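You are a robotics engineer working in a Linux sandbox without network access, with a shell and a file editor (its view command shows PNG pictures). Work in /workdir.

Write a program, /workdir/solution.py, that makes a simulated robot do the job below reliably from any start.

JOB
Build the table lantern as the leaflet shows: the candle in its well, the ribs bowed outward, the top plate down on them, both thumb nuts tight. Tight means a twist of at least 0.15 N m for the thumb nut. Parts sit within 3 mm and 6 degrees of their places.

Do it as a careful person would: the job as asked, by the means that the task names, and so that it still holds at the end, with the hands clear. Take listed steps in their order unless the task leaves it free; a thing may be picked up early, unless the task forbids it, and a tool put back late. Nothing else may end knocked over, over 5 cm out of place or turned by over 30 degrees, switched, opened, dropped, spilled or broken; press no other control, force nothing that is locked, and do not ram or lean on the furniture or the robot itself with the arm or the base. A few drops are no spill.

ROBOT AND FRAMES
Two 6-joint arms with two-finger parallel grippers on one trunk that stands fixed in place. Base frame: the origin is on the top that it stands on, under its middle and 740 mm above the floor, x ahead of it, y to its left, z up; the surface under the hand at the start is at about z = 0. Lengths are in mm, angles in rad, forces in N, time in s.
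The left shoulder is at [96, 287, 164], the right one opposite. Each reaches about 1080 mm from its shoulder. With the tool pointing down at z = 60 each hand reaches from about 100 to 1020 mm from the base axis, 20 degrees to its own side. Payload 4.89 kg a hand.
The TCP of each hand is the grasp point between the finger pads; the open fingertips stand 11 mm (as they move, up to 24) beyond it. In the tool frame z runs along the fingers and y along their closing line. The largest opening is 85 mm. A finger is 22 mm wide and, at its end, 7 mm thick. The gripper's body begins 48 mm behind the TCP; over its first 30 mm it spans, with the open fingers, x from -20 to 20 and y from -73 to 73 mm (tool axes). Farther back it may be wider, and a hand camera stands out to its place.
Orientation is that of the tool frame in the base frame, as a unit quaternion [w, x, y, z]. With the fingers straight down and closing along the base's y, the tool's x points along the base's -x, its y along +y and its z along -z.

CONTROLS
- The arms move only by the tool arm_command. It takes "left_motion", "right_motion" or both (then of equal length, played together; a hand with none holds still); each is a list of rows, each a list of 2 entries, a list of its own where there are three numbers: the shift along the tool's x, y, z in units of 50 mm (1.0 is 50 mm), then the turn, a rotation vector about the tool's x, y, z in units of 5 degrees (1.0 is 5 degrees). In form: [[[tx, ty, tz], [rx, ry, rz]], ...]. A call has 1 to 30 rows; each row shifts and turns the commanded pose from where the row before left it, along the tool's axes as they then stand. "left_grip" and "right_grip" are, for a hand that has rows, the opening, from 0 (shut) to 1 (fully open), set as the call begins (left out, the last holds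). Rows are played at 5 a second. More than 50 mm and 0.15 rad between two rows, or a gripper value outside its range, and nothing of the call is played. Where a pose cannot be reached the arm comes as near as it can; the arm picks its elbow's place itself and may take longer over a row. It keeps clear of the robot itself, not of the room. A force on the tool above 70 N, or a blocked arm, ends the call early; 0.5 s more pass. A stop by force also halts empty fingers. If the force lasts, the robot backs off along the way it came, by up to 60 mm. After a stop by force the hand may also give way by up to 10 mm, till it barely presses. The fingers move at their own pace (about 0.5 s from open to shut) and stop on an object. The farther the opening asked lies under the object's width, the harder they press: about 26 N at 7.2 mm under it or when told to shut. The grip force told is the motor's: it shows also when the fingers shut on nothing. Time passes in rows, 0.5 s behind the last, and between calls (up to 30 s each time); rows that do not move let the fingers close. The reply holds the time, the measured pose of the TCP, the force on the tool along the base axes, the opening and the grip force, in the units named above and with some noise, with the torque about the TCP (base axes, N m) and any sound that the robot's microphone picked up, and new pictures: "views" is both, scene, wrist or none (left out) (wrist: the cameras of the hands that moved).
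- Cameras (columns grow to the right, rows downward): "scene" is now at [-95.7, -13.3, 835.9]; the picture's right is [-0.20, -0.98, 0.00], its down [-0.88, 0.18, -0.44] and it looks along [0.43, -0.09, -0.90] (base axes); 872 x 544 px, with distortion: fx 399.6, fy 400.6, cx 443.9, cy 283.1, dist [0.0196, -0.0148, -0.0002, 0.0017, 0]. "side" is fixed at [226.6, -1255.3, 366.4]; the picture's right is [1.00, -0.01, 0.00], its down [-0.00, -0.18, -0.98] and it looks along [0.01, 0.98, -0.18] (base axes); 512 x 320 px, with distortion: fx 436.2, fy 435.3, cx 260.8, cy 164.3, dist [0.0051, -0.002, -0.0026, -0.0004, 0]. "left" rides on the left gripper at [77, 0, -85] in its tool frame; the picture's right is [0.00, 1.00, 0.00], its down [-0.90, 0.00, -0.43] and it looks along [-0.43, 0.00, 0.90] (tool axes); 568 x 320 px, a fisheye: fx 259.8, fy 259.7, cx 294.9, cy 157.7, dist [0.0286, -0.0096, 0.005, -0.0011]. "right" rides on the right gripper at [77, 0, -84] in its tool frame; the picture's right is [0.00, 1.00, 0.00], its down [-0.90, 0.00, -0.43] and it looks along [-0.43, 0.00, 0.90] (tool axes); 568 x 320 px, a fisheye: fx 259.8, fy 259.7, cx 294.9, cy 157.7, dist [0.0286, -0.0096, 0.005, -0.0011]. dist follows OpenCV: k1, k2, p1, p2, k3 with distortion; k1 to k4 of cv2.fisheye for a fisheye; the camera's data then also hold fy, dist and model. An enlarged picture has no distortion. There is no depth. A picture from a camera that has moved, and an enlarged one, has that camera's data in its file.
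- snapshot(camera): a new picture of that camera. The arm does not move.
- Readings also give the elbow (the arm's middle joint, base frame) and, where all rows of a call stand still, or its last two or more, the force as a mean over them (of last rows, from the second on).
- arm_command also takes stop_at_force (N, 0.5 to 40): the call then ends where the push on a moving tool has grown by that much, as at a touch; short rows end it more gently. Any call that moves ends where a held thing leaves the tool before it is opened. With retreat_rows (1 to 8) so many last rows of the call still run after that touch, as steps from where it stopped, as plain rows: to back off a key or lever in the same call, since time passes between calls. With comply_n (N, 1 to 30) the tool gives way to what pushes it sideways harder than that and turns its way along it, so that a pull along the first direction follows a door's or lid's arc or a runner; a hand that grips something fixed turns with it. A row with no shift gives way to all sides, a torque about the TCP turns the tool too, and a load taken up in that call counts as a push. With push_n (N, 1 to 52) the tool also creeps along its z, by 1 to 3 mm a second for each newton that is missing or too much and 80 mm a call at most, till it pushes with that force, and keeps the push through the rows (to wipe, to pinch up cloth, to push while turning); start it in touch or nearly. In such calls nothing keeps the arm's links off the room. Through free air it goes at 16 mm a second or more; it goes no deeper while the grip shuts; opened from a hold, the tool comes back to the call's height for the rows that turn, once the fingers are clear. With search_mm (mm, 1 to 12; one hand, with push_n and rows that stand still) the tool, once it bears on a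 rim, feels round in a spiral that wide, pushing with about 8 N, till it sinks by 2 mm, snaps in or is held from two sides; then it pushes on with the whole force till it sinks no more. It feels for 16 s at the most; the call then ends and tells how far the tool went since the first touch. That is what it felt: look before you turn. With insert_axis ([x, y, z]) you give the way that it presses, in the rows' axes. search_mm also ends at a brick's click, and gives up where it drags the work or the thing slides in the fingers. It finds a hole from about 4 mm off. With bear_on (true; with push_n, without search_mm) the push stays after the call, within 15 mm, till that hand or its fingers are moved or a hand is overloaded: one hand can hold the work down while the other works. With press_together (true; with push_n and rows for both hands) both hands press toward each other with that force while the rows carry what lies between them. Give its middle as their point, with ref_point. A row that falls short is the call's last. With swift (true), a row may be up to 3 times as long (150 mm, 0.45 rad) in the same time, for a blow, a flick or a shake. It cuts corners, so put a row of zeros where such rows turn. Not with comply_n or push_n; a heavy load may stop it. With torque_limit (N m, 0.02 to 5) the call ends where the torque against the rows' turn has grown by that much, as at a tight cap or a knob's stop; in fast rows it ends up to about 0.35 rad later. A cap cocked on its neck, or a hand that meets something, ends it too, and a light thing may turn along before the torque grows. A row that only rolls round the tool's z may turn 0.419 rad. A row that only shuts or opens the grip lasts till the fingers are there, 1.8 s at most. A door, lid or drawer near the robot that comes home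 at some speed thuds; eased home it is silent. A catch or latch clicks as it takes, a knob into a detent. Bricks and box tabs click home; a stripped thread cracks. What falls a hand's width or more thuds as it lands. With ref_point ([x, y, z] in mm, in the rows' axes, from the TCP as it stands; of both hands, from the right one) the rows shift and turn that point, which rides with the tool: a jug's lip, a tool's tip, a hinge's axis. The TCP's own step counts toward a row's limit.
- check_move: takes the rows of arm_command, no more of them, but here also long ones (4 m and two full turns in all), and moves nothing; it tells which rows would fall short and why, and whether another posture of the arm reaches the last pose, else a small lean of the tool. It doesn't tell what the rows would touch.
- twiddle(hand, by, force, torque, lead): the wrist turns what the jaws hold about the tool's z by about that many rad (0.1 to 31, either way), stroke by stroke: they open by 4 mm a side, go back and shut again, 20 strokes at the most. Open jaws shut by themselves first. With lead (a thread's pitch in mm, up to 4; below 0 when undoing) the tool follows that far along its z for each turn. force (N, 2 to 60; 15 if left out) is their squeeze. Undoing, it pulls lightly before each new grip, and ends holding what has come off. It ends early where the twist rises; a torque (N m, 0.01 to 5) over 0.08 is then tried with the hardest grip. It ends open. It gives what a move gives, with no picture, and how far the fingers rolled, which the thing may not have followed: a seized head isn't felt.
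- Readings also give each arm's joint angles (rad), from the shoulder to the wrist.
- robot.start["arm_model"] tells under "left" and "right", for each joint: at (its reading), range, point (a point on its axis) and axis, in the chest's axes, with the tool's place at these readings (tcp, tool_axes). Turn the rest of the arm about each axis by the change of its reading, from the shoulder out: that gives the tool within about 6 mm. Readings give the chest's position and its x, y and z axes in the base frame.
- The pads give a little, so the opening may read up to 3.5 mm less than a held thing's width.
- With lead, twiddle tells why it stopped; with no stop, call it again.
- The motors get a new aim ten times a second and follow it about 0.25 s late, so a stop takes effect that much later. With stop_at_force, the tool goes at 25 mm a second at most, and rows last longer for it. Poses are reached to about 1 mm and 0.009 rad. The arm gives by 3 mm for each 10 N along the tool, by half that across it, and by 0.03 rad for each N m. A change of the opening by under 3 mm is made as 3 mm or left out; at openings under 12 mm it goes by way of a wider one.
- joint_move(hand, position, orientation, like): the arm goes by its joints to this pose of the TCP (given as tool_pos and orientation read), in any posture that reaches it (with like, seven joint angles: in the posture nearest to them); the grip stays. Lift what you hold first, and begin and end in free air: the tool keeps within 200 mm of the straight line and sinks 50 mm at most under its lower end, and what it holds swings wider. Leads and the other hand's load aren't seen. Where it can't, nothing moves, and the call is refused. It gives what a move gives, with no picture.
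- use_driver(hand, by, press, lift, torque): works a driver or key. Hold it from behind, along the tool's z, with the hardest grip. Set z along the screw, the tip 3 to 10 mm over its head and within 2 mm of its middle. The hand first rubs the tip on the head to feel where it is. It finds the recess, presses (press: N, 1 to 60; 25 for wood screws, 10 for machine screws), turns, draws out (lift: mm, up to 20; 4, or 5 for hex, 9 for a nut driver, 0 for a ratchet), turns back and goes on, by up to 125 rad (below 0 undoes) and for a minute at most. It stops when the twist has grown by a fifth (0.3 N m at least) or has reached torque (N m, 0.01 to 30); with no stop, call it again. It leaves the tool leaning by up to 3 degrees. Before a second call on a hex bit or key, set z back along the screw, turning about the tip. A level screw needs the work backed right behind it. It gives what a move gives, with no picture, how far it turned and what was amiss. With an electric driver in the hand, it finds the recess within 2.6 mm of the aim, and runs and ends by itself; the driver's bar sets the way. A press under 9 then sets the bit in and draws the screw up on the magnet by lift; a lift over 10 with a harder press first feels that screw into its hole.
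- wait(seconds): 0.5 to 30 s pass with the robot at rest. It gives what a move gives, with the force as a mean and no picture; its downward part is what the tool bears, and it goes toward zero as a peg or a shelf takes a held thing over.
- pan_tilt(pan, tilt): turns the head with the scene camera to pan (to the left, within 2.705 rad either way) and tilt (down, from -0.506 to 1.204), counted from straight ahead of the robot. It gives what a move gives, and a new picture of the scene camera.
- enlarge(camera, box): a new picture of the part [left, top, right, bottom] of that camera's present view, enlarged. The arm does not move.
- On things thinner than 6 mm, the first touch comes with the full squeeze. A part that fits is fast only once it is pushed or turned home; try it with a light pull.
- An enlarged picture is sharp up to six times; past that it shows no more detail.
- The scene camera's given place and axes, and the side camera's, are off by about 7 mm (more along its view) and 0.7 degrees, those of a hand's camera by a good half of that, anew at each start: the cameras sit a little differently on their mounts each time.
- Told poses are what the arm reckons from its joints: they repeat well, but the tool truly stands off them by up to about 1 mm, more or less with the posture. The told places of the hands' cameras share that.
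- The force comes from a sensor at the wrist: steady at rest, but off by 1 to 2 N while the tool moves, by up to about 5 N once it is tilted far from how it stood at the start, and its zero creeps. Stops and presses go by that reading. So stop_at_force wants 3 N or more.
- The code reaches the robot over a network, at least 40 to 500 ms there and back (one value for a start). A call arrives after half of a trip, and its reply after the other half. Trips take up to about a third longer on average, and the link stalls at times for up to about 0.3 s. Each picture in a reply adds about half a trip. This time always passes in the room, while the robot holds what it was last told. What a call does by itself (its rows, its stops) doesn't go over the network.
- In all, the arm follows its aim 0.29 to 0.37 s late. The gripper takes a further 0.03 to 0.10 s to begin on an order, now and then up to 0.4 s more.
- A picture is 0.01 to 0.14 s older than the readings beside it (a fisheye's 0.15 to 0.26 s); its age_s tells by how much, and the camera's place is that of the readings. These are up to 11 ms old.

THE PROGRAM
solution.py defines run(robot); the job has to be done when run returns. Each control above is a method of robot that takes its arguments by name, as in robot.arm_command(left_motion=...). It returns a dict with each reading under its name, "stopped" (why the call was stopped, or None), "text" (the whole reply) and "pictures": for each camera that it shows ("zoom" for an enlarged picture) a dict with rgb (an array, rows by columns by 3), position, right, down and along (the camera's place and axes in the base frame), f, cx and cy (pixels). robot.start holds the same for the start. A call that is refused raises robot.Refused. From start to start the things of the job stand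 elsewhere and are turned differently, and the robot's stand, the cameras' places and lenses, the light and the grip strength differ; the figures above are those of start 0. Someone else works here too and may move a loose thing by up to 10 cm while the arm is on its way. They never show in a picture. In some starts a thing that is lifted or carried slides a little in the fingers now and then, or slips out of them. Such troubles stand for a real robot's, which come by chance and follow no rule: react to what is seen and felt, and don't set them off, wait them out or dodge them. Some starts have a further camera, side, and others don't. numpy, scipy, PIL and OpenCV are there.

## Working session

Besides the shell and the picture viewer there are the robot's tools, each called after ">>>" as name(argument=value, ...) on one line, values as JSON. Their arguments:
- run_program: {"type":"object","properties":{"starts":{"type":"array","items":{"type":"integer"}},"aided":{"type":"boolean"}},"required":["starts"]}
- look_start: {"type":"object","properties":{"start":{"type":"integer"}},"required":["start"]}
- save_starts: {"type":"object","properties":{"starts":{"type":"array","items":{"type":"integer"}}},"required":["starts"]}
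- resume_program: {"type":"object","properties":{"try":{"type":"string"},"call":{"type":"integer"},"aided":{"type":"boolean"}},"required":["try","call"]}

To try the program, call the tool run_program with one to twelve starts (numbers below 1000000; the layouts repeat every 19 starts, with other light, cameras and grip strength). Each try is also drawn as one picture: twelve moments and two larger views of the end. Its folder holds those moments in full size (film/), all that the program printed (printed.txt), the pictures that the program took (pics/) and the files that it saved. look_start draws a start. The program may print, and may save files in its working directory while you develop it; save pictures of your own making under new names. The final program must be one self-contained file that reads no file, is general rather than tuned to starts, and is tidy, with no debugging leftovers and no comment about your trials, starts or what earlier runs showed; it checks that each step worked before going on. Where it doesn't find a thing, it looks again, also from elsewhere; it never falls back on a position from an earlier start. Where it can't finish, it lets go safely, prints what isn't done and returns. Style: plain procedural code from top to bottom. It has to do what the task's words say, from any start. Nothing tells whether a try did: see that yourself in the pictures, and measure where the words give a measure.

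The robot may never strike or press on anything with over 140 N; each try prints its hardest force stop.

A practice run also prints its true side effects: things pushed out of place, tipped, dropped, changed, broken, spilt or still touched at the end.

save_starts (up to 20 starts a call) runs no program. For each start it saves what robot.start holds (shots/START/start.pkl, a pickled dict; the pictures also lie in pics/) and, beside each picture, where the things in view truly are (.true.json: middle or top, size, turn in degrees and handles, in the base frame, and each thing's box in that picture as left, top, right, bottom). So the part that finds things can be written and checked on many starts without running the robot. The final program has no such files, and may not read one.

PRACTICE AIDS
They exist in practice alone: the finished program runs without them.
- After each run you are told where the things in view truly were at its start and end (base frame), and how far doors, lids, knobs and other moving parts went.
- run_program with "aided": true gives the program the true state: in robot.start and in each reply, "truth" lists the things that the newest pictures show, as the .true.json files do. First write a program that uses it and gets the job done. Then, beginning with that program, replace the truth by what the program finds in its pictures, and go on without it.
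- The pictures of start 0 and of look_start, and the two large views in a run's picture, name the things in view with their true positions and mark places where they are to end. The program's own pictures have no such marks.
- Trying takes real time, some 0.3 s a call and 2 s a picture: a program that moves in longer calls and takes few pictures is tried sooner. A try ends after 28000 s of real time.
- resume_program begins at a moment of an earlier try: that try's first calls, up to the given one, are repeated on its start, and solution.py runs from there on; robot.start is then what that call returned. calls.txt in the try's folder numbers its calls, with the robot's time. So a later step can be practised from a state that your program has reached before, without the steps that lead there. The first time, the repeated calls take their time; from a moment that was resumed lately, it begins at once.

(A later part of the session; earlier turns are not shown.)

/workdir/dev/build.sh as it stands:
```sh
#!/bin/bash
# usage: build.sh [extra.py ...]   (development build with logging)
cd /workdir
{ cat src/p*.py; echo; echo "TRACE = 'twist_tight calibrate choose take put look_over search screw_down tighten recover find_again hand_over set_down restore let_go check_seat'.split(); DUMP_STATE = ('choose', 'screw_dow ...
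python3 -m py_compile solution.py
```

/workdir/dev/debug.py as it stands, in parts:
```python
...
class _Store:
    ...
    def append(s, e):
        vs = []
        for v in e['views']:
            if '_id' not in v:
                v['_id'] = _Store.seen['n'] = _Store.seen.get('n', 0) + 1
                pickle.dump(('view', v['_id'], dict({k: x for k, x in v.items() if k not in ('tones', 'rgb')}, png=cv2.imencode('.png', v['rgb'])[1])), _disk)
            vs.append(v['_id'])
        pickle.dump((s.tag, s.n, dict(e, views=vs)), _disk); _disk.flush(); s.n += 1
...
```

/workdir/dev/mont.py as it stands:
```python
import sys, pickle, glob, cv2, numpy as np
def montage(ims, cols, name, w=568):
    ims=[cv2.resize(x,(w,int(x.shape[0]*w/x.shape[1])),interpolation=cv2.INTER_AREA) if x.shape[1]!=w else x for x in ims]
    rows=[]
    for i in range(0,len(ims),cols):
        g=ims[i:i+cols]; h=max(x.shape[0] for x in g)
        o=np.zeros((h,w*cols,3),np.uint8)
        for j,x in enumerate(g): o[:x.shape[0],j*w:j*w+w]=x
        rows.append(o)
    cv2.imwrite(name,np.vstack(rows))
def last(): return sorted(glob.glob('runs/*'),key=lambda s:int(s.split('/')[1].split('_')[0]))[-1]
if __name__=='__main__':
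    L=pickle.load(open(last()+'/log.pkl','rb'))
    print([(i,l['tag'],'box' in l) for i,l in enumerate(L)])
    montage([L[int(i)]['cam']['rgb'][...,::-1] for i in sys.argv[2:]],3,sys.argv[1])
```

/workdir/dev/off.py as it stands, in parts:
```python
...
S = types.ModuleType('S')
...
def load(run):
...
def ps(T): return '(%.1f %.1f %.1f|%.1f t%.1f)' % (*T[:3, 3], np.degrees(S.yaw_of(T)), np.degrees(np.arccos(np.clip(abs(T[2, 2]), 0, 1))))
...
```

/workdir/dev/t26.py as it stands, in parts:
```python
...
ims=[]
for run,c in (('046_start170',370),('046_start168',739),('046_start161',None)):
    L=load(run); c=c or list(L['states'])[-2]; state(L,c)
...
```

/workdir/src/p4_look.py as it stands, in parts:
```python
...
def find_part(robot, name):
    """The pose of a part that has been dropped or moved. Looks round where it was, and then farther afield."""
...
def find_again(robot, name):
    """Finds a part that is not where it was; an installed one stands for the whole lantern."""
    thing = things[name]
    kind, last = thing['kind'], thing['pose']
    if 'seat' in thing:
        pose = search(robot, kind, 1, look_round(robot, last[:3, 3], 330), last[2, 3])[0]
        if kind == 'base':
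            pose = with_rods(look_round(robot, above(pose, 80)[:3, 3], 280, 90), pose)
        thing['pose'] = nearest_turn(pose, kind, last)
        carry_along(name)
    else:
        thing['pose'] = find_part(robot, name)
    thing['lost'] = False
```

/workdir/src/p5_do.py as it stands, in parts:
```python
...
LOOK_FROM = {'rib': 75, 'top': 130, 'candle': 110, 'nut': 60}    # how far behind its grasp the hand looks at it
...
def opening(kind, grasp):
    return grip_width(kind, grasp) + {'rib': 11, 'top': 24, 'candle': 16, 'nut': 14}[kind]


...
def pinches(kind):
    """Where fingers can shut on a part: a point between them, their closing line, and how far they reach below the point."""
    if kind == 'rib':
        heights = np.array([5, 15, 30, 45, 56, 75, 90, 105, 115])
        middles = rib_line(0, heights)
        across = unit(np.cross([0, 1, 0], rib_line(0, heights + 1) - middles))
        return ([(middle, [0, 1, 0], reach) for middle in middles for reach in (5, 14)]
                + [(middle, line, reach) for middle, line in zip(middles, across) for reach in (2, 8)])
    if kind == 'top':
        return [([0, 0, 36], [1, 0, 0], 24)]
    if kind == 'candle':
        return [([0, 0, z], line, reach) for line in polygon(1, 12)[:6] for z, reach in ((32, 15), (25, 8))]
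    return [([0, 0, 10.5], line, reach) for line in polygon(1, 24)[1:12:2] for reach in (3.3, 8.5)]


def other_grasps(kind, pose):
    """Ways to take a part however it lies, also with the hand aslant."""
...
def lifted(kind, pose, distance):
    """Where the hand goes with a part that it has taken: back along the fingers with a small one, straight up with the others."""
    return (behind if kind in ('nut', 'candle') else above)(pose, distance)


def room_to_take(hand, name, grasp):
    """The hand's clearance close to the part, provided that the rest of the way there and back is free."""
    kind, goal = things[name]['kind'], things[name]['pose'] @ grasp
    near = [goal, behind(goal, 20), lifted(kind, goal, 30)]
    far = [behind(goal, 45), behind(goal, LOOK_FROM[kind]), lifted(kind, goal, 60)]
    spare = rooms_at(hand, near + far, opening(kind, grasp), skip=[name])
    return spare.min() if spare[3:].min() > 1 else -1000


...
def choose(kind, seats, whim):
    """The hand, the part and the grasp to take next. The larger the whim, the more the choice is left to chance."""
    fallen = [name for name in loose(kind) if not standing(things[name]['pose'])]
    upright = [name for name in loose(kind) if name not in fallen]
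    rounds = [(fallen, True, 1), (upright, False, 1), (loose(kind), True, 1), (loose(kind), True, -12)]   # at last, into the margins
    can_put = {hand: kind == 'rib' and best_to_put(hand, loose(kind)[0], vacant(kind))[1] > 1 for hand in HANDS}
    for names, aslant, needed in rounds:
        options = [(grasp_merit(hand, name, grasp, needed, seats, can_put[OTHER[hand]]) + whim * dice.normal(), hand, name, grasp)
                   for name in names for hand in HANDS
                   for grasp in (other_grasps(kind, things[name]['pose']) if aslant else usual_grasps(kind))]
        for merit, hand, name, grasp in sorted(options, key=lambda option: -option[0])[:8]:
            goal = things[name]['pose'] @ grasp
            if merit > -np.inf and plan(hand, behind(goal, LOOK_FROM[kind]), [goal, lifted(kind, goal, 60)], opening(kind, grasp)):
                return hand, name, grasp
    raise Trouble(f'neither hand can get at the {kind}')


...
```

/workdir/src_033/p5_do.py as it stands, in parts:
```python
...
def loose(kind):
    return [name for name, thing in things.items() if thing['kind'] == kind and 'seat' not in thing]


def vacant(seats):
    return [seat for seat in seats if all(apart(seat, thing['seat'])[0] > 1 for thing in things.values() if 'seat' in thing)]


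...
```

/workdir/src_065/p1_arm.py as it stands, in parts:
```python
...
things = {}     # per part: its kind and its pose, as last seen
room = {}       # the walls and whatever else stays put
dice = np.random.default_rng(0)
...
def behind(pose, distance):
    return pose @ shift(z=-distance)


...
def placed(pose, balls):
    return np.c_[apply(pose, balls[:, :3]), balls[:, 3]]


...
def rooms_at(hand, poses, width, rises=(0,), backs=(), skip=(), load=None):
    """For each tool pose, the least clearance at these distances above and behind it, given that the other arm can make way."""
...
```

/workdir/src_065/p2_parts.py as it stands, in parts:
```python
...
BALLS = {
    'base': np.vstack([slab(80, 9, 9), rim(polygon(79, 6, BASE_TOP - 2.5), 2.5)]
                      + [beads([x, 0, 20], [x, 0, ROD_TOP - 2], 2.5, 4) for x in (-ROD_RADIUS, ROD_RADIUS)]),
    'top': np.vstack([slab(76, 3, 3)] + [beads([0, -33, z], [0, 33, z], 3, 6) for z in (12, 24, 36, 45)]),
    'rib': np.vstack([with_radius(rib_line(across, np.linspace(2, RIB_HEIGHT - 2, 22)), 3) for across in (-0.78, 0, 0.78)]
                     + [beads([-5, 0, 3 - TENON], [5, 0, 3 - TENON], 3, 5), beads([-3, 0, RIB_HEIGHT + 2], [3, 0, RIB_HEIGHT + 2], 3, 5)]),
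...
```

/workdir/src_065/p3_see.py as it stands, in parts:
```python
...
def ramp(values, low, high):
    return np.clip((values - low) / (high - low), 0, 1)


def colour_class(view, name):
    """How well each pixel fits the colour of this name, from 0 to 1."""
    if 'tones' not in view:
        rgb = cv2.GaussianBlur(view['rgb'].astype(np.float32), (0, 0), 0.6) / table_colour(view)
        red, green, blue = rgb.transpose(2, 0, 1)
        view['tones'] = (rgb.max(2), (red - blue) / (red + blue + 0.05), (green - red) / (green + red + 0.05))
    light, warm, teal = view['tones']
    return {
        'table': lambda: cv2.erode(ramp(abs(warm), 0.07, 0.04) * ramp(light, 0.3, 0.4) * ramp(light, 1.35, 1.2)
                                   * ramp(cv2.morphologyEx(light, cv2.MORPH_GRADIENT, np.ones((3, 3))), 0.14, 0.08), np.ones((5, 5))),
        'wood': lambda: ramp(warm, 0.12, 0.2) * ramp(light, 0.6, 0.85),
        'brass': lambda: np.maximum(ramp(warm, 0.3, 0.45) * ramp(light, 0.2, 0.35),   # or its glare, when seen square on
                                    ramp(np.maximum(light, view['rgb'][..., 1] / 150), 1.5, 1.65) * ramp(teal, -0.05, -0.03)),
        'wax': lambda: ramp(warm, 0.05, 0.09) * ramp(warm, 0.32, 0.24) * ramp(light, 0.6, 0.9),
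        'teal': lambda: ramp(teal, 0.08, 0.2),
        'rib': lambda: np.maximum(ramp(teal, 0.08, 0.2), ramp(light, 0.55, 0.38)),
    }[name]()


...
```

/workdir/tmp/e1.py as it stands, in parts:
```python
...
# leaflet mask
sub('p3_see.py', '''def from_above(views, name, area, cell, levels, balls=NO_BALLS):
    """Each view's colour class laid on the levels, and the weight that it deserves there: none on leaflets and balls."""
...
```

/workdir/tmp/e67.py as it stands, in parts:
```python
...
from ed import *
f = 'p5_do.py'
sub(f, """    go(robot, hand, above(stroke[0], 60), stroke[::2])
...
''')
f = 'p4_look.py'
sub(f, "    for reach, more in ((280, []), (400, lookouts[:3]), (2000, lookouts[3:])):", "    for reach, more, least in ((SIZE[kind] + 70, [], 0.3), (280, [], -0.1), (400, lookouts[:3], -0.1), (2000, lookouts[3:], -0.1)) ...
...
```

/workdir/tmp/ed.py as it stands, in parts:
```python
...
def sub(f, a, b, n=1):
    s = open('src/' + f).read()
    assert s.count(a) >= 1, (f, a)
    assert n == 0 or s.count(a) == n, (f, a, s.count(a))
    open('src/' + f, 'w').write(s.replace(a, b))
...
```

```bash
cd /workdir; python3 - <<'EOF'
import sys; sys.path.insert(0, 'tmp')
from ed import *
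sub('p3_see.py', "'wax': lambda: ramp(warm, 0.05, 0.09) * ramp(warm, 0.32, 0.24) * ramp(light, 0.6, 0.9),", "'wax': lambda: ramp(warm + 0.025 * ramp(light, 1.15, 1.3), 0.05, 0.09) * ramp(warm, 0.32, 0.24) * ramp(light, 0.6, 0.9),")
EOF
for s in 182 183 187; do grep -B5 -A14 "TROUBLE" runs/066_start$s/log.txt | grep -v "look_over\|  -> \(left\|right\)$" | cut -c1-150; echo; done; grep -h TROUBLE runs/04[0-4]_*/log.txt runs/03*/log.txt | sed 's/.*TROUBLE//; s/ [0-9]\b//' | sort | uniq -c | sort -rn | head -20; grep -c SLID runs/066_*/log.txt | tr '\n' ' '
```

```text
 250  375 take  left nut 2 (0.0 0.0 26.0|-165.0 t0.0)
 253  384  fit#95 nut 0.93 (472.2 289.0 0.0|2.7 t0.0) [-0.48 -0.29  0.05] [-0.   -0.    8.53]
 253  384  fit#96 nut 0.94 (472.2 289.0 0.0|4.0 t0.0) [-0.51 -0.19  0.04] [ 0.   -0.   -0.18]
 253  384  fit#97 nut 0.94 (472.2 289.0 0.0|5.3 t0.0) [-0.54 -0.09  0.04] [ 0.   -0.   -8.84]
 256  389  play left {'stop_at_force': 10} (472.2 288.9 26.3|-161.1 t0.1) short [-0.46  0.74  0.87] F [0.2, 0.0, 1.1] w 38.9 
 257  390  TROUBLE the nut 2 is not in the fingers
 257  390 recover 
 260  396  find_again  nut 2
 268  410   sift#10 3 0.68(456 386 8 t45)

 225  339 choose top [(0.0 0.0 138.0|0.0 t0.0) (0.0 0.0 138.0|180.0 t0.0)] 0
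 225  339  -> [right top (0.0 0.0 36.0|-90.0 t0.0)]
 225  339 take  right top (0.0 0.0 36.0|-90.0 t0.0)
 228  345  fit#84 top 0.99 (423.1 -342.7 0.2|5.2 t0.0) [-0.75 -0.87  0.19] [-0.01 -0.02  0.04]
 230  350  play right {'stop_at_force': 10} (424.0 -342.6 36.6|-84.4 t0.3) short [0.89 0.11 0.41] F [0.3, 0.6, 0.3] w 30.0 
 231  351  TROUBLE the top is not in the fingers
 231  351 recover 
 235  359  find_again  top
 241  370   sift#9 3 1.07(380 -287 24 t0) 0.36(381 -300 53 t30) 0.31(384 -258 66 t51)

  39   68 choose candle [24] 0
  39   68  -> [right candle (0.0 0.0 40.0|-30.0 t0.0)]
  39   68 take  right candle (0.0 0.0 40.0|-30.0 t0.0)
  43   95  fit#14 candle 1.00 (153.8 213.1 0.1|0.0 t0.1) [ 0.59 -0.88  0.07] [0.01 0.06 0.  ]
  45  100  play right {'stop_at_force': 10} (154.5 212.9 40.5|-29.9 t0.2) short [ 0.72 -0.21  0.43] F [0.2, -0.3, 0.6] w 54.0 
  46  102  TROUBLE the candle is not in the fingers
  46  102 recover 
  49  109  find_again  candle
  56  121   sift#8 3 0.67(218 138 35 t1)

     45  the right arm did not get there: None
     23  nowhere to set the rib down
     17  cannot see the nut on its rod
     12  the rib is not where it was
     11  cannot find every rib
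     10  the right arm has no free way
      9  the rib has slipped out of the fingers
      8  neither hand can bring the top to its place
      8  neither hand can bring the nut to its place
      8  neither hand can bring the candle to its place
      6  the top has slipped out of the fingers
      6  the right hand cannot look at the base
      5  the top is not where it was
      5  the nut is not in the fingers
      4  the left arm has no free way
      3  the top is not in the fingers
      3  the hands cannot meet to pass the rib
      3  no room to take the nut
      3  cannot see how the rib sits in the fingers
      2  the rib does not sit right
runs/066_start179/log.txt:0 runs/066_start180/log.txt:1 runs/066_start181/log.txt:0 runs/066_start182/log.txt:0 runs/066_start183/log.txt:0 runs/066_start184/log.txt:0 runs/066_start185/log.txt:1 runs/066_start186/log.txt:1 runs/066_start187/log.txt:0 runs/066_start189/log.txt:0 runs/066_start190/log.txt:2 runs/066_start191/log.txt:2 
```

```bash
cd /workdir; cat > dev/x29.py <<'EOF'
def DROPS():
    where = lambda p: 'over' if dice.random() < p else 'way'
    return [('rib', int(dice.integers(0, 6)), where(0.6)), ('top', 0, where(0.6)), [('candle', 0, where(0.3)), ('nut', int(dice.integers(2)), 'way')][dice.integers(2)]]
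EOF
dev/build.sh dev/x10.py dev/x29.py; cp -r src src_067
```

```text
(no output)
```

>>> run_program(starts=[192,193,194,195,196,197,198,199,200,201], aided=true)

```text
start 192: the program ran to its end; ended at 272 s after 127 calls; force stops 0; side effects: none; picture: runs/067_start192/film.png
truly, at the start (base frame, mm): lantern base middle [265.0, 156.0, 78.0], turned -17.0 degrees; electric candle middle [462.0, 222.0, 35.0], turned 6.0 degrees; lantern rib middle [320.0, 327.0, 75.0], turned 90.0 degrees; lantern rib middle [365.0, 327.0, 75.0], turned 90.0 degrees; lantern rib middle [410.0, 327.0, 75.0], turned 90.0 degrees; lantern rib middle [320.0, -27.0, 75.0], turned -90.0 degrees; lantern rib middle [365.0, -27.0, 75.0], turned -90.0 degrees; lantern rib middle [410.0, -27.0, 75.0], turned -90.0 degrees; top plate middle [488.0, -180.0, 24.0], turned 10.0 degrees; thumb nut middle [490.0, 320.0, 8.0], turned 140.0 degrees; thumb nut middle [310.0, 469.0, 8.0], turned -127.0 degrees; axle cap middle [390.0, -370.0, 9.0], turned -90.0 degrees; green gear middle [405.0, -455.0, 10.0], turned 180.0 degrees; leaflet middle [629.0, -650.0, 133.0], turned -90.0 degrees; axle cap middle [330.0, -375.0, 9.0], turned -90.0 degrees
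truly, at the end (base frame, mm): lantern base middle [264.0, 156.0, 78.0], turned -17.0 degrees; electric candle middle [510.0, 107.0, 19.0], turned -11.0 degrees; lantern rib middle [320.0, 327.0, 75.0], turned 90.0 degrees; lantern rib middle [365.0, 327.0, 75.0], turned 90.0 degrees; lantern rib middle [410.0, 327.0, 75.0], turned 90.0 degrees; lantern rib middle [320.0, -27.0, 75.0], turned -90.0 degrees; lantern rib middle [365.0, -27.0, 75.0], turned -90.0 degrees; lantern rib middle [410.0, -27.0, 75.0], turned -90.0 degrees; top plate middle [488.0, -180.0, 24.0], turned 10.0 degrees; thumb nut middle [490.0, 320.0, 8.0], turned 140.0 degrees; thumb nut middle [310.0, 469.0, 8.0], turned -127.0 degrees; leaflet middle [625.0, 149.0, 133.0], turned -91.0 degrees
the candle is not in the fingers
DROP candle way
dropped
neither hand can get at the candle
neither hand can get at the candle
neither hand can get at the candle
neither hand can get at the candle
neither hand can get at the candle
neither hand can get at the candle
neither hand can get at the candle
neither hand can get at the candle
neither hand can get at the candle
neither hand can get at the candle
neither hand can get at the candle
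neither hand can get at the candle
neither hand can get at the candle
neither hand can get at the candle
Not done: putting a candle in its place, putting a rib in its place, putting a rib in its place, putting a rib in its place, putting a rib in its place, putting a rib in its place, putting a rib in its place, putting a top in its place, putting a nut in its place, putting a nut in its place, screwing down nut 1, screwing down nut 2, tightening nut 1, tightening nut 2

start 193: the program ran to its end; ended at 847 s after 441 calls; force stops 0; side effects: none; picture: runs/067_start193/film.png
truly, at the start (base frame, mm): lantern base middle [356.0, 98.0, 78.0], turned 14.0 degrees; electric candle middle [494.0, 271.0, 35.0], turned -176.0 degrees; lantern rib middle [320.0, 226.0, 75.0], turned 90.0 degrees; lantern rib middle [365.0, 226.0, 75.0], turned 90.0 degrees; lantern rib middle [410.0, 226.0, 75.0], turned 90.0 degrees; lantern rib middle [320.0, -127.0, 75.0], turned -90.0 degrees; lantern rib middle [365.0, -127.0, 75.0], turned -90.0 degrees; lantern rib middle [410.0, -127.0, 75.0], turned -90.0 degrees; top plate middle [408.0, -316.0, 24.0], turned 160.0 degrees; thumb nut middle [188.0, 57.0, 8.0], turned -177.0 degrees; thumb nut middle [187.0, 238.0, 8.0], turned -62.0 degrees; leaflet middle [575.0, 8.0, 133.0], turned -93.0 degrees; axle cap middle [390.0, -470.0, 9.0], turned -90.0 degrees
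truly, at the end (base frame, mm): lantern base middle [357.0, 98.0, 78.0], turned 14.0 degrees; electric candle middle [358.0, 98.0, 41.0], turned 153.0 degrees; lantern rib middle [370.0, 45.0, 75.0], turned -76.0 degrees; lantern rib middle [396.0, 136.0, 75.0], turned 44.0 degrees; lantern rib middle [305.0, 112.0, 75.0], turned 164.0 degrees; lantern rib middle [344.0, 151.0, 75.0], turned 104.0 degrees; lantern rib middle [409.0, 83.0, 75.0], turned -15.0 degrees; lantern rib middle [318.0, 60.0, 75.0], turned -136.0 degrees; top plate middle [357.0, 98.0, 162.0], turned -166.0 degrees; thumb nut middle [305.0, 84.0, 156.0], turned -165.0 degrees; thumb nut middle [298.0, 633.0, 13.0], turned -146.0 degrees; axle cap middle [390.0, -470.0, 9.0], turned -90.0 degrees; axle cap middle [330.0, -475.0, 9.0], turned -90.0 degrees; leaflet middle [575.0, 8.0, 133.0], turned -93.0 degrees; green gear middle [405.0, -555.0, 10.0], turned 180.0 degrees
DROP rib 4 over
dropped
DROP top way
dropped
DROP nut 2 way
dropped
neither hand can get at the nut
neither hand can get at the nut
neither hand can get at the nut
neither hand can get at the nut
neither hand can get at the nut
neither hand can get at the nut
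neither hand can get at the nut
neither hand can get at the nut
neither hand can get at the nut
neither hand can get at the nut
neither hand can get at the nut
neither hand can get at the nut
neither hand can get at the nut
neither hand can get at the nut
neither hand can get at the nut
Not done: putting a nut in its place, screwing down nut 1, screwing down nut 2, tightening nut 1, tightening nut 2

start 194: the program ran to its end; ended at 1215 s after 681 calls; force stops 0; side effects: none; picture: runs/067_start194/film.png
truly, at the start (base frame, mm): lantern base middle [162.0, 113.0, 78.0], turned -175.0 degrees; electric candle middle [162.0, 271.0, 35.0], turned -66.0 degrees; lantern rib middle [220.0, 327.0, 75.0], turned 90.0 degrees; lantern rib middle [265.0, 327.0, 75.0], turned 90.0 degrees; lantern rib middle [310.0, 327.0, 75.0], turned 90.0 degrees; lantern rib middle [220.0, -27.0, 75.0], turned -90.0 degrees; lantern rib middle [265.0, -27.0, 75.0], turned -90.0 degrees; lantern rib middle [310.0, -27.0, 75.0], turned -90.0 degrees; top plate middle [353.0, -237.0, 24.0], turned 137.0 degrees; thumb nut middle [234.0, 535.0, 8.0], turned -165.0 degrees; thumb nut middle [245.0, 249.0, 8.0], turned -176.0 degrees; axle cap middle [290.0, -370.0, 9.0], turned -90.0 degrees; green gear middle [305.0, -455.0, 10.0], turned 180.0 degrees; axle cap middle [230.0, -375.0, 9.0], turned -90.0 degrees; leaflet middle [521.0, 109.0, 133.0], turned -92.0 degrees; leaflet middle [529.0, -650.0, 133.0], turned -90.0 degrees
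truly, at the end (base frame, mm): lantern base middle [169.0, 117.0, 78.0], turned -176.0 degrees; electric candle middle [170.0, 117.0, 41.0], turned 0.0 degrees; lantern rib middle [218.0, 93.0, 75.0], turned -26.0 degrees; lantern rib middle [124.0, 87.0, 75.0], turned -146.0 degrees; lantern rib middle [214.0, 148.0, 75.0], turned 34.0 degrees; lantern rib middle [120.0, 141.0, 75.0], turned 154.0 degrees; lantern rib middle [173.0, 63.0, 75.0], turned -86.0 degrees; lantern rib middle [166.0, 172.0, 75.0], turned 94.0 degrees; top plate middle [169.0, 118.0, 162.0], turned -176.0 degrees; thumb nut middle [223.0, 121.0, 151.0], turned 163.0 degrees; thumb nut middle [115.0, 114.0, 151.0], turned -180.0 degrees; leaflet middle [521.0, 109.0, 133.0], turned -92.0 degrees; axle cap middle [290.0, -370.0, 9.0], turned -90.0 degrees; axle cap middle [230.0, -375.0, 9.0], turned -90.0 degrees
DROP candle over
dropped
DROP rib 5 over
dropped
DROP top over
dropped
The lantern is built.

start 195: the program ran to its end; ended at 1307 s after 594 calls; force stops 0; side effects: none; picture: runs/067_start195/film.png
truly, at the start (base frame, mm): lantern base middle [343.0, 22.0, 78.0], turned 152.0 degrees; electric candle middle [390.0, 298.0, 35.0], turned 110.0 degrees; lantern rib middle [270.0, 226.0, 75.0], turned 90.0 degrees; lantern rib middle [315.0, 226.0, 75.0], turned 90.0 degrees; lantern rib middle [360.0, 226.0, 75.0], turned 90.0 degrees; lantern rib middle [270.0, -127.0, 75.0], turned -90.0 degrees; lantern rib middle [315.0, -127.0, 75.0], turned -90.0 degrees; lantern rib middle [360.0, -127.0, 75.0], turned -90.0 degrees; top plate middle [374.0, -328.0, 24.0], turned -134.0 degrees; thumb nut middle [319.0, 170.0, 8.0], turned -82.0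 degrees; thumb nut middle [347.0, 438.0, 8.0], turned -5.0 degrees; leaflet middle [579.0, 50.0, 133.0], turned -90.0 degrees
truly, at the end (base frame, mm): lantern base middle [351.0, 16.0, 78.0], turned 151.0 degrees; electric candle middle [351.0, 17.0, 41.0], turned 96.0 degrees; lantern rib middle [324.0, -32.0, 75.0], turned -119.0 degrees; lantern rib middle [406.0, 17.0, 75.0], turned 1.0 degrees; lantern rib middle [323.0, 62.0, 75.0], turned 121.0 degrees; lantern rib middle [379.0, -31.0, 75.0], turned -59.0 degrees; lantern rib middle [378.0, 64.0, 75.0], turned 61.0 degrees; lantern rib middle [296.0, 15.0, 75.0], turned -179.0 degrees; top plate middle [351.0, 15.0, 162.0], turned -29.0 degrees; thumb nut middle [304.0, 42.0, 151.0], turned -105.0 degrees; thumb nut middle [398.0, -10.0, 151.0], turned 8.0 degrees; leaflet middle [579.0, 50.0, 133.0], turned -90.0 degrees
DROP rib 3 over
dropped
DROP top over
dropped
DROP nut 2 way
dropped
the fingers met something on the way to the nut 1
The lantern is built.

start 196: the program ran to its end; ended at 1832 s after 830 calls; force stops 0; side effects: none; picture: runs/067_start196/film.png
truly, at the start (base frame, mm): lantern base middle [312.0, 120.0, 78.0], turned 97.0 degrees; electric candle middle [260.0, 454.0, 35.0], turned -115.0 degrees; lantern rib middle [220.0, 327.0, 75.0], turned 90.0 degrees; lantern rib middle [265.0, 327.0, 75.0], turned 90.0 degrees; lantern rib middle [310.0, 327.0, 75.0], turned 90.0 degrees; lantern rib middle [220.0, -27.0, 75.0], turned -90.0 degrees; lantern rib middle [265.0, -27.0, 75.0], turned -90.0 degrees; lantern rib middle [310.0, -27.0, 75.0], turned -90.0 degrees; top plate middle [265.0, -173.0, 24.0], turned 103.0 degrees; thumb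 nut middle [331.0, 246.0, 8.0], turned -46.0 degrees; thumb nut middle [404.0, 446.0, 8.0], turned -11.0 degrees; axle cap middle [290.0, -370.0, 9.0], turned -90.0 degrees; green gear middle [305.0, -455.0, 10.0], turned 180.0 degrees; axle cap middle [230.0, -375.0, 9.0], turned -90.0 degrees; leaflet middle [529.0, -650.0, 133.0], turned -90.0 degrees; leaflet middle [513.0, 103.0, 133.0], turned -92.0 degrees
truly, at the end (base frame, mm): lantern base middle [312.0, 125.0, 78.0], turned 96.0 degrees; electric candle middle [312.0, 125.0, 41.0], turned -156.0 degrees; lantern rib middle [335.0, 175.0, 75.0], turned 66.0 degrees; lantern rib middle [344.0, 81.0, 75.0], turned -54.0 degrees; lantern rib middle [367.0, 131.0, 75.0], turned 6.0 degrees; lantern rib middle [258.0, 120.0, 75.0], turned -174.0 degrees; lantern rib middle [290.0, 76.0, 75.0], turned -114.0 degrees; lantern rib middle [280.0, 169.0, 75.0], turned 126.0 degrees; top plate middle [313.0, 126.0, 162.0], turned 96.0 degrees; thumb nut middle [318.0, 72.0, 151.0], turned 6.0 degrees; thumb nut middle [307.0, 179.0, 151.0], turned -82.0 degrees; leaflet middle [513.0, 103.0, 133.0], turned -92.0 degrees
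DROP candle way
dropped
DROP rib 4 over
dropped
DROP top over
dropped
The lantern is built.

start 197: the program ran to its end; ended at 1356 s after 696 calls; force stops 0; side effects: none; picture: runs/067_start197/film.png
truly, at the start (base frame, mm): lantern base middle [272.0, 78.0, 78.0], turned -34.0 degrees; electric candle middle [563.0, 390.0, 35.0], turned -177.0 degrees; lantern rib middle [320.0, 226.0, 75.0], turned 90.0 degrees; lantern rib middle [365.0, 226.0, 75.0], turned 90.0 degrees; lantern rib middle [410.0, 226.0, 75.0], turned 90.0 degrees; lantern rib middle [320.0, -127.0, 75.0], turned -90.0 degrees; lantern rib middle [365.0, -127.0, 75.0], turned -90.0 degrees; lantern rib middle [410.0, -127.0, 75.0], turned -90.0 degrees; top plate middle [464.0, -337.0, 24.0], turned -52.0 degrees; thumb nut middle [358.0, 322.0, 8.0], turned 111.0 degrees; thumb nut middle [420.0, 328.0, 8.0], turned 50.0 degrees; leaflet middle [605.0, 56.0, 133.0], turned -87.0 degrees
truly, at the end (base frame, mm): lantern base middle [277.0, 74.0, 78.0], turned -34.0 degrees; electric candle middle [278.0, 73.0, 41.0], turned 143.0 degrees; lantern rib middle [308.0, 119.0, 75.0], turned 56.0 degrees; lantern rib middle [331.0, 70.0, 75.0], turned -4.0 degrees; lantern rib middle [253.0, 123.0, 75.0], turned 116.0 degrees; lantern rib middle [300.0, 25.0, 75.0], turned -65.0 degrees; lantern rib middle [222.0, 78.0, 75.0], turned 176.0 degrees; lantern rib middle [246.0, 29.0, 75.0], turned -124.0 degrees; top plate middle [277.0, 74.0, 162.0], turned 146.0 degrees; thumb nut middle [321.0, 43.0, 151.0], turned 9.0 degrees; thumb nut middle [232.0, 104.0, 151.0], turned 62.0 degrees; leaflet middle [605.0, 56.0, 133.0], turned -87.0 degrees
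DROP candle way
dropped
DROP rib 1 over
dropped
the rib 4 is not where it was
the rib 6 is not where it was
DROP top over
dropped
the base is not where it was
the base is not where it was
the base is not where it was
The lantern is built.

start 198: the program ran to its end; ended at 1521 s after 741 calls; force stops 0; side effects: none; picture: runs/067_start198/film.png
truly, at the start (base frame, mm): lantern base middle [302.0, -25.0, 78.0], turned 148.0 degrees; electric candle middle [359.0, 257.0, 35.0], turned 26.0 degrees; lantern rib middle [320.0, 176.0, 75.0], turned 90.0 degrees; lantern rib middle [365.0, 176.0, 75.0], turned 90.0 degrees; lantern rib middle [410.0, 176.0, 75.0], turned 90.0 degrees; lantern rib middle [320.0, -177.0, 75.0], turned -90.0 degrees; lantern rib middle [365.0, -177.0, 75.0], turned -90.0 degrees; lantern rib middle [410.0, -177.0, 75.0], turned -90.0 degrees; top plate middle [197.0, -254.0, 24.0], turned -28.0 degrees; thumb nut middle [327.0, 427.0, 8.0], turned -133.0 degrees; thumb nut middle [447.0, 79.0, 8.0], turned 111.0 degrees; leaflet middle [618.0, 3.0, 133.0], turned -90.0 degrees; axle cap middle [390.0, -520.0, 9.0], turned -90.0 degrees
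truly, at the end (base frame, mm): lantern base middle [310.0, -27.0, 78.0], turned 147.0 degrees; electric candle middle [310.0, -27.0, 41.0], turned 48.0 degrees; lantern rib middle [341.0, 18.0, 75.0], turned 56.0 degrees; lantern rib middle [286.0, 21.0, 75.0], turned 117.0 degrees; lantern rib middle [365.0, -31.0, 75.0], turned -3.0 degrees; lantern rib middle [335.0, -76.0, 75.0], turned -63.0 degrees; lantern rib middle [280.0, -73.0, 75.0], turned -124.0 degrees; lantern rib middle [256.0, -24.0, 75.0], turned 177.0 degrees; top plate middle [310.0, -28.0, 162.0], turned -34.0 degrees; thumb nut middle [265.0, 2.0, 151.0], turned 160.0 degrees; thumb nut middle [356.0, -57.0, 151.0], turned 134.0 degrees; leaflet middle [618.0, 3.0, 133.0], turned -90.0 degrees
DROP candle way
dropped
DROP rib 6 way
dropped
the top is not in the fingers
DROP top way
dropped
the base is not where it was
the base is not where it was
the base is not where it was
The lantern is built.

start 199: the simulator could not run this start; take another

start 200: the program ran to its end; ended at 1061 s after 585 calls; force stops 0; side effects: none; picture: runs/067_start200/film.png
truly, at the start (base frame, mm): lantern base middle [312.0, 136.0, 78.0], turned -127.0 degrees; electric candle middle [163.0, 310.0, 35.0], turned -127.0 degrees; lantern rib middle [320.0, 277.0, 75.0], turned 90.0 degrees; lantern rib middle [365.0, 277.0, 75.0], turned 90.0 degrees; lantern rib middle [410.0, 277.0, 75.0], turned 90.0 degrees; lantern rib middle [320.0, -77.0, 75.0], turned -90.0 degrees; lantern rib middle [365.0, -77.0, 75.0], turned -90.0 degrees; lantern rib middle [410.0, -77.0, 75.0], turned -90.0 degrees; top plate middle [492.0, -260.0, 24.0], turned -54.0 degrees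; thumb nut middle [450.0, 325.0, 8.0], turned -39.0 degrees; thumb nut middle [476.0, 460.0, 8.0], turned 116.0 degrees; leaflet middle [631.0, 116.0, 133.0], turned -89.0 degrees; axle cap middle [390.0, -420.0, 9.0], turned -90.0 degrees; green gear middle [405.0, -505.0, 10.0], turned 180.0 degrees; axle cap middle [330.0, -425.0, 9.0], turned -90.0 degrees
truly, at the end (base frame, mm): lantern base middle [314.0, 135.0, 78.0], turned -129.0 degrees; electric candle middle [314.0, 134.0, 41.0], turned -121.0 degrees; lantern rib middle [272.0, 169.0, 75.0], turned 141.0 degrees; lantern rib middle [264.0, 115.0, 75.0], turned -159.0 degrees; lantern rib middle [323.0, 189.0, 75.0], turned 81.0 degrees; lantern rib middle [357.0, 100.0, 75.0], turned -39.0 degrees; lantern rib middle [365.0, 154.0, 75.0], turned 21.0 degrees; lantern rib middle [306.0, 81.0, 75.0], turned -99.0 degrees; top plate middle [315.0, 135.0, 162.0], turned 51.0 degrees; thumb nut middle [348.0, 177.0, 151.0], turned -37.0 degrees; thumb nut middle [280.0, 93.0, 151.0], turned 67.0 degrees; leaflet middle [631.0, 116.0, 133.0], turned -90.0 degrees
DROP rib 5 over
dropped
DROP top way
dropped
DROP nut 2 way
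dropped
The lantern is built.

start 201: the program ran to its end; ended at 1225 s after 630 calls; force stops 0; side effects: none; picture: runs/067_start201/film.png
truly, at the start (base frame, mm): lantern base middle [267.0, -38.0, 78.0], turned -178.0 degrees; electric candle middle [369.0, 345.0, 35.0], turned -168.0 degrees; lantern rib middle [320.0, 176.0, 75.0], turned 90.0 degrees; lantern rib middle [365.0, 176.0, 75.0], turned 90.0 degrees; lantern rib middle [410.0, 176.0, 75.0], turned 90.0 degrees; lantern rib middle [320.0, -177.0, 75.0], turned -90.0 degrees; lantern rib middle [365.0, -177.0, 75.0], turned -90.0 degrees; lantern rib middle [410.0, -177.0, 75.0], turned -90.0 degrees; top plate middle [419.0, -396.0, 24.0], turned 21.0 degrees; thumb nut middle [224.0, 262.0, 8.0], turned -121.0 degrees; thumb nut middle [473.0, 289.0, 8.0], turned -146.0 degrees; leaflet middle [572.0, 11.0, 133.0], turned -98.0 degrees; axle cap middle [390.0, -520.0, 9.0], turned -90.0 degrees; axle cap middle [330.0, -525.0, 9.0], turned -90.0 degrees; green gear middle [405.0, -605.0, 10.0], turned 180.0 degrees
truly, at the end (base frame, mm): lantern base middle [272.0, -35.0, 78.0], turned 179.0 degrees; electric candle middle [272.0, -35.0, 41.0], turned -28.0 degrees; lantern rib middle [271.0, -90.0, 75.0], turned -91.0 degrees; lantern rib middle [225.0, -8.0, 75.0], turned 149.0 degrees; lantern rib middle [320.0, -9.0, 75.0], turned 29.0 degrees; lantern rib middle [273.0, 19.0, 75.0], turned 89.0 degrees; lantern rib middle [319.0, -63.0, 75.0], turned -31.0 degrees; lantern rib middle [225.0, -62.0, 75.0], turned -151.0 degrees; top plate middle [272.0, -36.0, 162.0], turned -1.0 degrees; thumb nut middle [218.0, -35.0, 151.0], turned 159.0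 degrees; thumb nut middle [326.0, -36.0, 151.0], turned -169.0 degrees; leaflet middle [572.0, 11.0, 133.0], turned -98.0 degrees
DROP candle way
dropped
DROP rib 5 over
dropped
DROP top way
dropped
The lantern is built.
```

```bash
cd /workdir; grep -n -B8 -A6 -m1 "base is not where" runs/067_start198/log.txt | grep -v "look_over\|  -> \(left\|right\)$" | cut -c1-150; grep "fit#.*base" runs/067_start198/log.txt | tail -12 | cut -c1-110; cd dev; cat > t44.py <<'EOF'
from off import *
for run, name in (('067_start192', 'candle'), ('067_start193', 'nut 2')):
    L = load(run); t = S.things[name]; kind = t['kind']
    print(run, ps(t['pose']), t['pose'][:3, 2], 'walls', S.room['walls'], [(k, v[0, :2].round(), v[-1, :2].round()) for k, v in S.room['fixed'].items() if 'leaf' in k])
    res = []
    for g in S.other_grasps(kind, t['pose']):
        goal = t['pose'] @ g
        for h in S.HANDS:
            poses = [goal, S.behind(goal, 20), S.behind(goal, 45), S.behind(goal, S.LOOK_FROM[kind])]
            res.append((S.rooms_at(h, poses, S.opening(kind, g), skip=[name]), h, goal[:3, 2], goal[:3, 1]))
    for r in sorted(res, key=lambda r: -r[0].min())[:4]: print('  ', *r)
EOF
python3 t44.py; cd ..; ls runs/067_start192/film | tail -3; python3 - <<'EOF'
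import cv2, glob, numpy as np
ims = []
for r in ('192', '193'):
    f = sorted(glob.glob(f'/workdir/runs/067_start{r}/pics/*zoom*.png'))[-1]
    g = sorted(glob.glob(f'/workdir/runs/067_start{r}/pics/*_left.png') + glob.glob(f'/workdir/runs/067_start{r}/pics/*_right.png'))[-1]
    for p in (g, f):
        im = cv2.imread(p); ims.append(cv2.resize(im, (int(im.shape[1] * 300 / im.shape[0]), 300)))
cv2.imwrite('/workdir/tmp/v.png', np.hstack(ims))
EOF
```

```text
332- 401  763 take  left top (-0.0 -0.1 36.4|90.0 t9.5)
333- 404  772  fit#104 top 0.96 (277.4 -238.8 10.7|154.3 t9.5) [-0.07  0.21  0.15] [ 0.   -0.    0.01]
334- 407  778  play left {'stop_at_force': 10} (275.0 -245.3 47.3|-115.5 t0.3) short [ 0.44 -0.9   0.56] F [-0.2, 0.2, 0.3] w 30.0 
335- 409  780   load#105 top 0.90 (first 0.90) (278.3 -239.3 10.6|154.5 t9.3) [-0.35 -0.04 -0.01] [0.   0.26 0.21] 
336- 411  784 put  left (0.0 0.0 138.0|180.0 t0.0)
337- 413  791   load#106 top 0.80 (first 0.80) (309.6 -27.0 199.2|-31.4 t0.4) [ 0.12 -0.02 -0.15] [-0.1  -0.14  0.06] 
338- 414  791  fit#107 base 0.07 (302.5 -22.8 -0.2|148.2 t0.0) [-0.66 -0.59 -0.  ] [-0.    0.   -0.09]
339- 414  791  fit#108 base 0.07 (302.6 -22.8 -0.2|148.3 t0.0) [-0.01 -0.07 -0.  ] [-0.  -0.   0.1]
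340: 414  791  TROUBLE the base is not where it was
341- 414  791 recover 
342- 416  795  find_again  base
 337  635  fit#94 base 0.86 (301.6 -23.2 -0.5|148.3 t0.0) [ 0.11 -0.06 -0.12] [-0.01  0.01 -0.01]
 345  646  fit#97 base 0.90 (301.7 -23.0 -0.2|148.3 t0.0) [ 0.05 -0.21  0.25] [0.   0.01 0.01]
 414  791  fit#107 base 0.07 (302.5 -22.8 -0.2|148.2 t0.0) [-0.66 -0.59 -0.  ] [-0.    0.   -0.09]
 414  791  fit#108 base 0.07 (302.6 -22.8 -0.2|148.3 t0.0) [-0.01 -0.07 -0.  ] [-0.  -0.   0.1]
 434  832  fit#113 base 0.07 (302.1 -23.1 -0.2|148.4 t0.0) [-1.06 -0.67  0.  ] [-0.    0.    0.07]
 434  832  fit#114 base 0.07 (302.1 -23.1 -0.2|148.4 t0.0) [-0.02 -0.02  0.  ] [-0.    0.    0.01]
 457  889  fit#119 base 0.12 (302.3 -22.8 -0.3|148.1 t0.0) [-0.93 -2.11 -0.02] [-0.    0.   -0.73]
 457  889  fit#120 base 0.10 (302.3 -22.8 -0.3|148.0 t0.0) [-0.05 -0.01 -0.  ] [-0.    0.   -0.05]
 506 1002  fit#128 base 0.93 (302.5 -22.9 -0.3|148.4 t0.0) [ 0.54 -0.1  -0.04] [0.   0.01 0.59]
 509 1006  fit#130 base 0.88 (302.2 -22.9 -0.5|148.4 t0.0) [ 0.2   0.12 -0.19] [-0.02  0.01 -0.04]
 517 1020  fit#133 base 0.55 (302.5 -23.1 -0.5|148.4 t0.0) [-0.41  0.08 -0.01] [ 0.   -0.    0.02]
 517 1020  fit#134 base 0.55 (302.5 -23.1 -0.5|148.4 t0.0) [ 0.01  0.   -0.01] [ 0.  0. -0.]
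067_start192 (503.7 73.6 19.0|-100.7 t89.7) [0.19 0.98 0.01] walls [738.02 731.49] [('leaflet 0', array([531., -47.]), array([687., 352.])), ('leaflet 2', array([ 531., -835.]), array([ 687., -436.]))]
   [-16.17  -9.6    2.62  33.68] right [ 0.07  0.38 -0.92] [ 0.98 -0.19  0.  ]
   [-16.17  -9.6    2.62  33.68] right [ 0.07  0.38 -0.92] [-0.98  0.19 -0.  ]
   [-16.17  -9.6    2.62  30.81] left [ 0.07  0.38 -0.92] [ 0.98 -0.19  0.  ]
   [-16.17  -9.6    2.62  31.3 ] left [ 0.07  0.38 -0.92] [-0.98  0.19 -0.  ]
067_start193 (295.1 638.5 12.8|31.8 t89.6) [ 0.55 -0.83  0.01] walls [736.4  632.76] [('leaflet 0', array([ 483., -199.]), array([639., 200.]))]
   [-33.77 -18.36  -5.64  -8.8 ] left [-0.14  0.77 -0.62] [0.74 0.5  0.45]
   [-33.77 -18.36  -5.64  -2.75] left [-0.14  0.77 -0.62] [-0.74 -0.5  -0.45]
   [-38.89 -27.37 -12.98  -4.34] left [-0.43  0.58 -0.7 ] [ 0.83  0.55 -0.06]
   [-38.89 -27.37 -12.98  -4.34] left [-0.43  0.58 -0.7 ] [-0.83 -0.55  0.06]
09_208s.png
10_232s.png
11_272s.png
```

View /workdir/tmp/v.png

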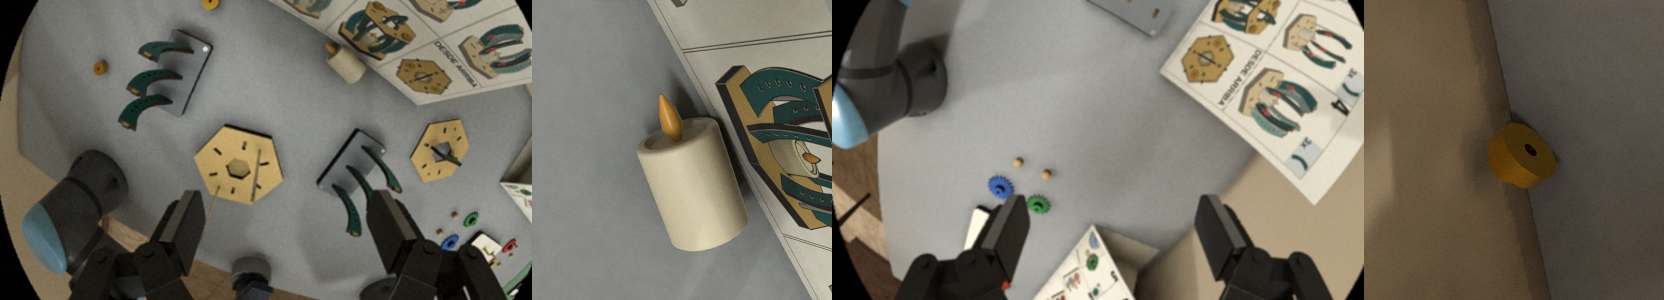

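```bash
cd /workdir; grep -E "^ *[0-9]+ +[0-9]+ +(take|set_down|hand_over|put|DROP|made out|screw_down|tighten)" runs/067_start196/log.txt | cut -c1-100 | sed -n 8,52p; cat > tmp/e68.py <<'EOF'
import sys; sys.path.insert(0, 'tmp')
from ed import *
f = 'p5_do.py'
sub(f, "for z, reach in ((32, 15), (25, 8))]", "for z, reach in ((32, 15), (25, 8), (25, 4))]")
sub(f, """    near = [goal, behind(goal, 20), lifted(kind, goal, 30)]
    far = [behind(goal, 45), behind(goal, LOOK_FROM[kind]), lifted(kind, goal, 60)]
    spare = rooms_at(hand, near + far, opening(kind, grasp), skip=[name])
    return spare.min() if spare[3:].min() > 1 else -1000
""", """    near = [goal, behind(goal, 20), behind(goal, 45), lifted(kind, goal, 30)]
    spare = rooms_at(hand, [*near, behind(goal, LOOK_FROM[kind]), lifted(kind, goal, 60)], opening(kind, grasp), skip=[name])
    return spare.min() if spare[len(near):].min() > 1 else -1000
""")
sub(f, "(loose(kind), True, -12)]", "(loose(kind), True, -24)]")
f = 'p4_look.py'
sub(f, """        thing['pose'] = find_part(robot, name)
""", """        thing['pose'] = find_part(robot, name)
        balls = placed(thing['pose'], BALLS[kind])
        room['walls'] = np.maximum(room['walls'], (balls[:, :2] + balls[:, 3:]).max(0))
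""")
EOF
python3 tmp/e68.py; cd dev; cat > t44.py <<'EOF'
from off import *
for run, name in (('067_start192', 'candle'), ('067_start193', 'nut 2'), ('046_start170', 'nut'), ('046_start168', 'nut'), ('046_start161', 'nut'), ('046_start156', 'candle')):
    L = load(run); kind = name.split()[0]
    for n in S.loose(kind):
        b = S.placed(S.things[n]['pose'], S.BALLS[kind]); S.room['walls'] = np.maximum(S.room['walls'], (b[:, :2] + b[:, 3:]).max(0))
    try:
        h, n, g = S.choose(kind, S.vacant(kind), 0); goal = S.things[n]['pose'] @ g
        print(run, h, n, ps(S.things[n]['pose']), 'room %.1f' % S.room_to_take(h, n, g), goal[:3, 2], goal[:3, 1])
    except Exception as e: print(run, repr(e))
EOF
python3 t44.py
```

```text
  96  212 take  right candle (10.4 -0.0 35.9|0.0 t66.9)
 105  233 set_down  right
 123  295  made out#22 candle 0.79 (100.4 170.6 19.2|30.0 t89.7) axis [ 0.87  0.5  -0.  ]
 123  295 take  right candle (10.4 0.0 35.8|-0.0 t67.3)
 133  317 set_down  right
 151  376  made out#25 candle 0.67 (97.4 177.1 18.9|-150.5 t89.5) axis [0.87 0.49 0.01]
 151  376 take  right candle (10.4 -0.0 36.0|0.0 t66.6)
 162  400 set_down  right
 180  459  made out#28 candle 0.78 (95.4 177.0 19.0|-150.3 t89.9) axis [0.87 0.5  0.  ]
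 180  459 take  right candle (10.4 0.0 35.9|0.0 t67.0)
 190  486 set_down  right
 208  540  made out#31 candle 0.81 (95.5 177.4 19.1|29.5 t89.8) axis [ 0.87  0.49 -0.  ]
 208  540 take  right candle (10.4 -0.0 35.8|-0.0 t67.3)
 218  563 set_down  right
 238  622  made out#34 candle 0.82 (96.1 177.9 19.3|29.4 t89.6) axis [ 0.87  0.49 -0.01]
 238  622 take  right candle (10.4 -0.0 35.8|180.0 t67.5)
 247  642 set_down  right
 267  706  made out#37 candle 0.88 (495.9 -211.6 0.0|160.0 t0.0) axis [-0. -0.  1.]
 267  706 take  right candle (0.0 0.0 40.0|150.0 t0.0)
 277  728 put  right (0.0 0.0 6.0|90.0 t0.0)
 294  754 take  left rib 3 (20.0 0.0 105.0|180.0 t0.0)
 307  782 put  left (0.0 48.0 18.0|90.0 t0.0)
 322  799 take  left rib 1 (20.0 0.0 105.0|180.0 t0.0)
 333  819 put  left (41.6 24.0 18.0|30.0 t0.0)
 350  844 take  right rib 5 (20.0 0.0 105.0|180.0 t0.0)
 361  869 put  right (-41.6 24.0 18.0|150.0 t0.0)
 376  886 take  left rib 2 (20.0 0.0 105.0|180.0 t0.0)
 386  906 put  left (-0.0 -48.0 18.0|-90.0 t0.0)
 401  924 take  left rib 4 (20.0 0.0 105.0|180.0 t0.0)
 411  942 put  left (-41.6 -24.0 18.0|-150.0 t0.0)
 412  948  DROP rib 4 over (341.7 82.8 68.8|-53.3 t0.4)
 433  996   made out#90 rib 4 0.63 (384.5 28.3 4.0|-25.3 t89.5) axis [-0.43 -0.9  -0.01]
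 433  996 take  left rib 4 (15.9 22.3 55.8|-167.7 t89.5)
 442 1026 hand_over  left
 455 1053 put  right (-41.6 -24.0 18.0|-150.0 t0.0)
 472 1076 take  right rib 6 (20.0 0.0 105.0|180.0 t0.0)
 483 1097 put  right (41.6 -24.0 18.0|-30.0 t0.0)
 498 1118 take  left top (0.0 0.0 36.0|90.0 t0.0)
 509 1141 put  left (0.0 0.0 138.0|0.0 t0.0)
 510 1144  DROP top over (307.9 119.3 195.9|96.0 t0.3)
 528 1184   made out#116 top 0.10 (299.9 95.7 75.5|112.4 t87.8) axis [ 0.92  0.39 -0.04]
 543 1234   made out#117 top 0.87 (308.1 119.6 155.0|95.6 t16.2) axis [-0.28 -0.03  0.96]
 543 1234 take  right top (0.0 -0.1 36.4|-90.0 t16.2)
 553 1255 put  right (0.0 0.0 138.0|0.0 t0.0)
 570 1275 take  left nut 2 (0.0 0.0 26.0|-75.0 t0.0)
067_start192 right candle (503.7 73.6 19.0|-100.7 t89.7) room 0.8 [ 0.38 -0.47 -0.8 ] [ 0.85 -0.16  0.5 ]
067_start193 Trouble('neither hand can get at the nut')
046_start170 left nut 2 (412.9 101.0 15.0|-11.7 t0.0) room 8.6 [ 0.39  0.02 -0.92] [-0.06  1.    0.  ]
046_start168 right nut 1 (136.7 212.5 72.6|-59.6 t89.9) room 33.9 [-0.62 -0.36 -0.7 ] [-0.5   0.87 -0.  ]
046_start161 Trouble('neither hand can get at the nut')
046_start156 Trouble('neither hand can get at the candle')
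```

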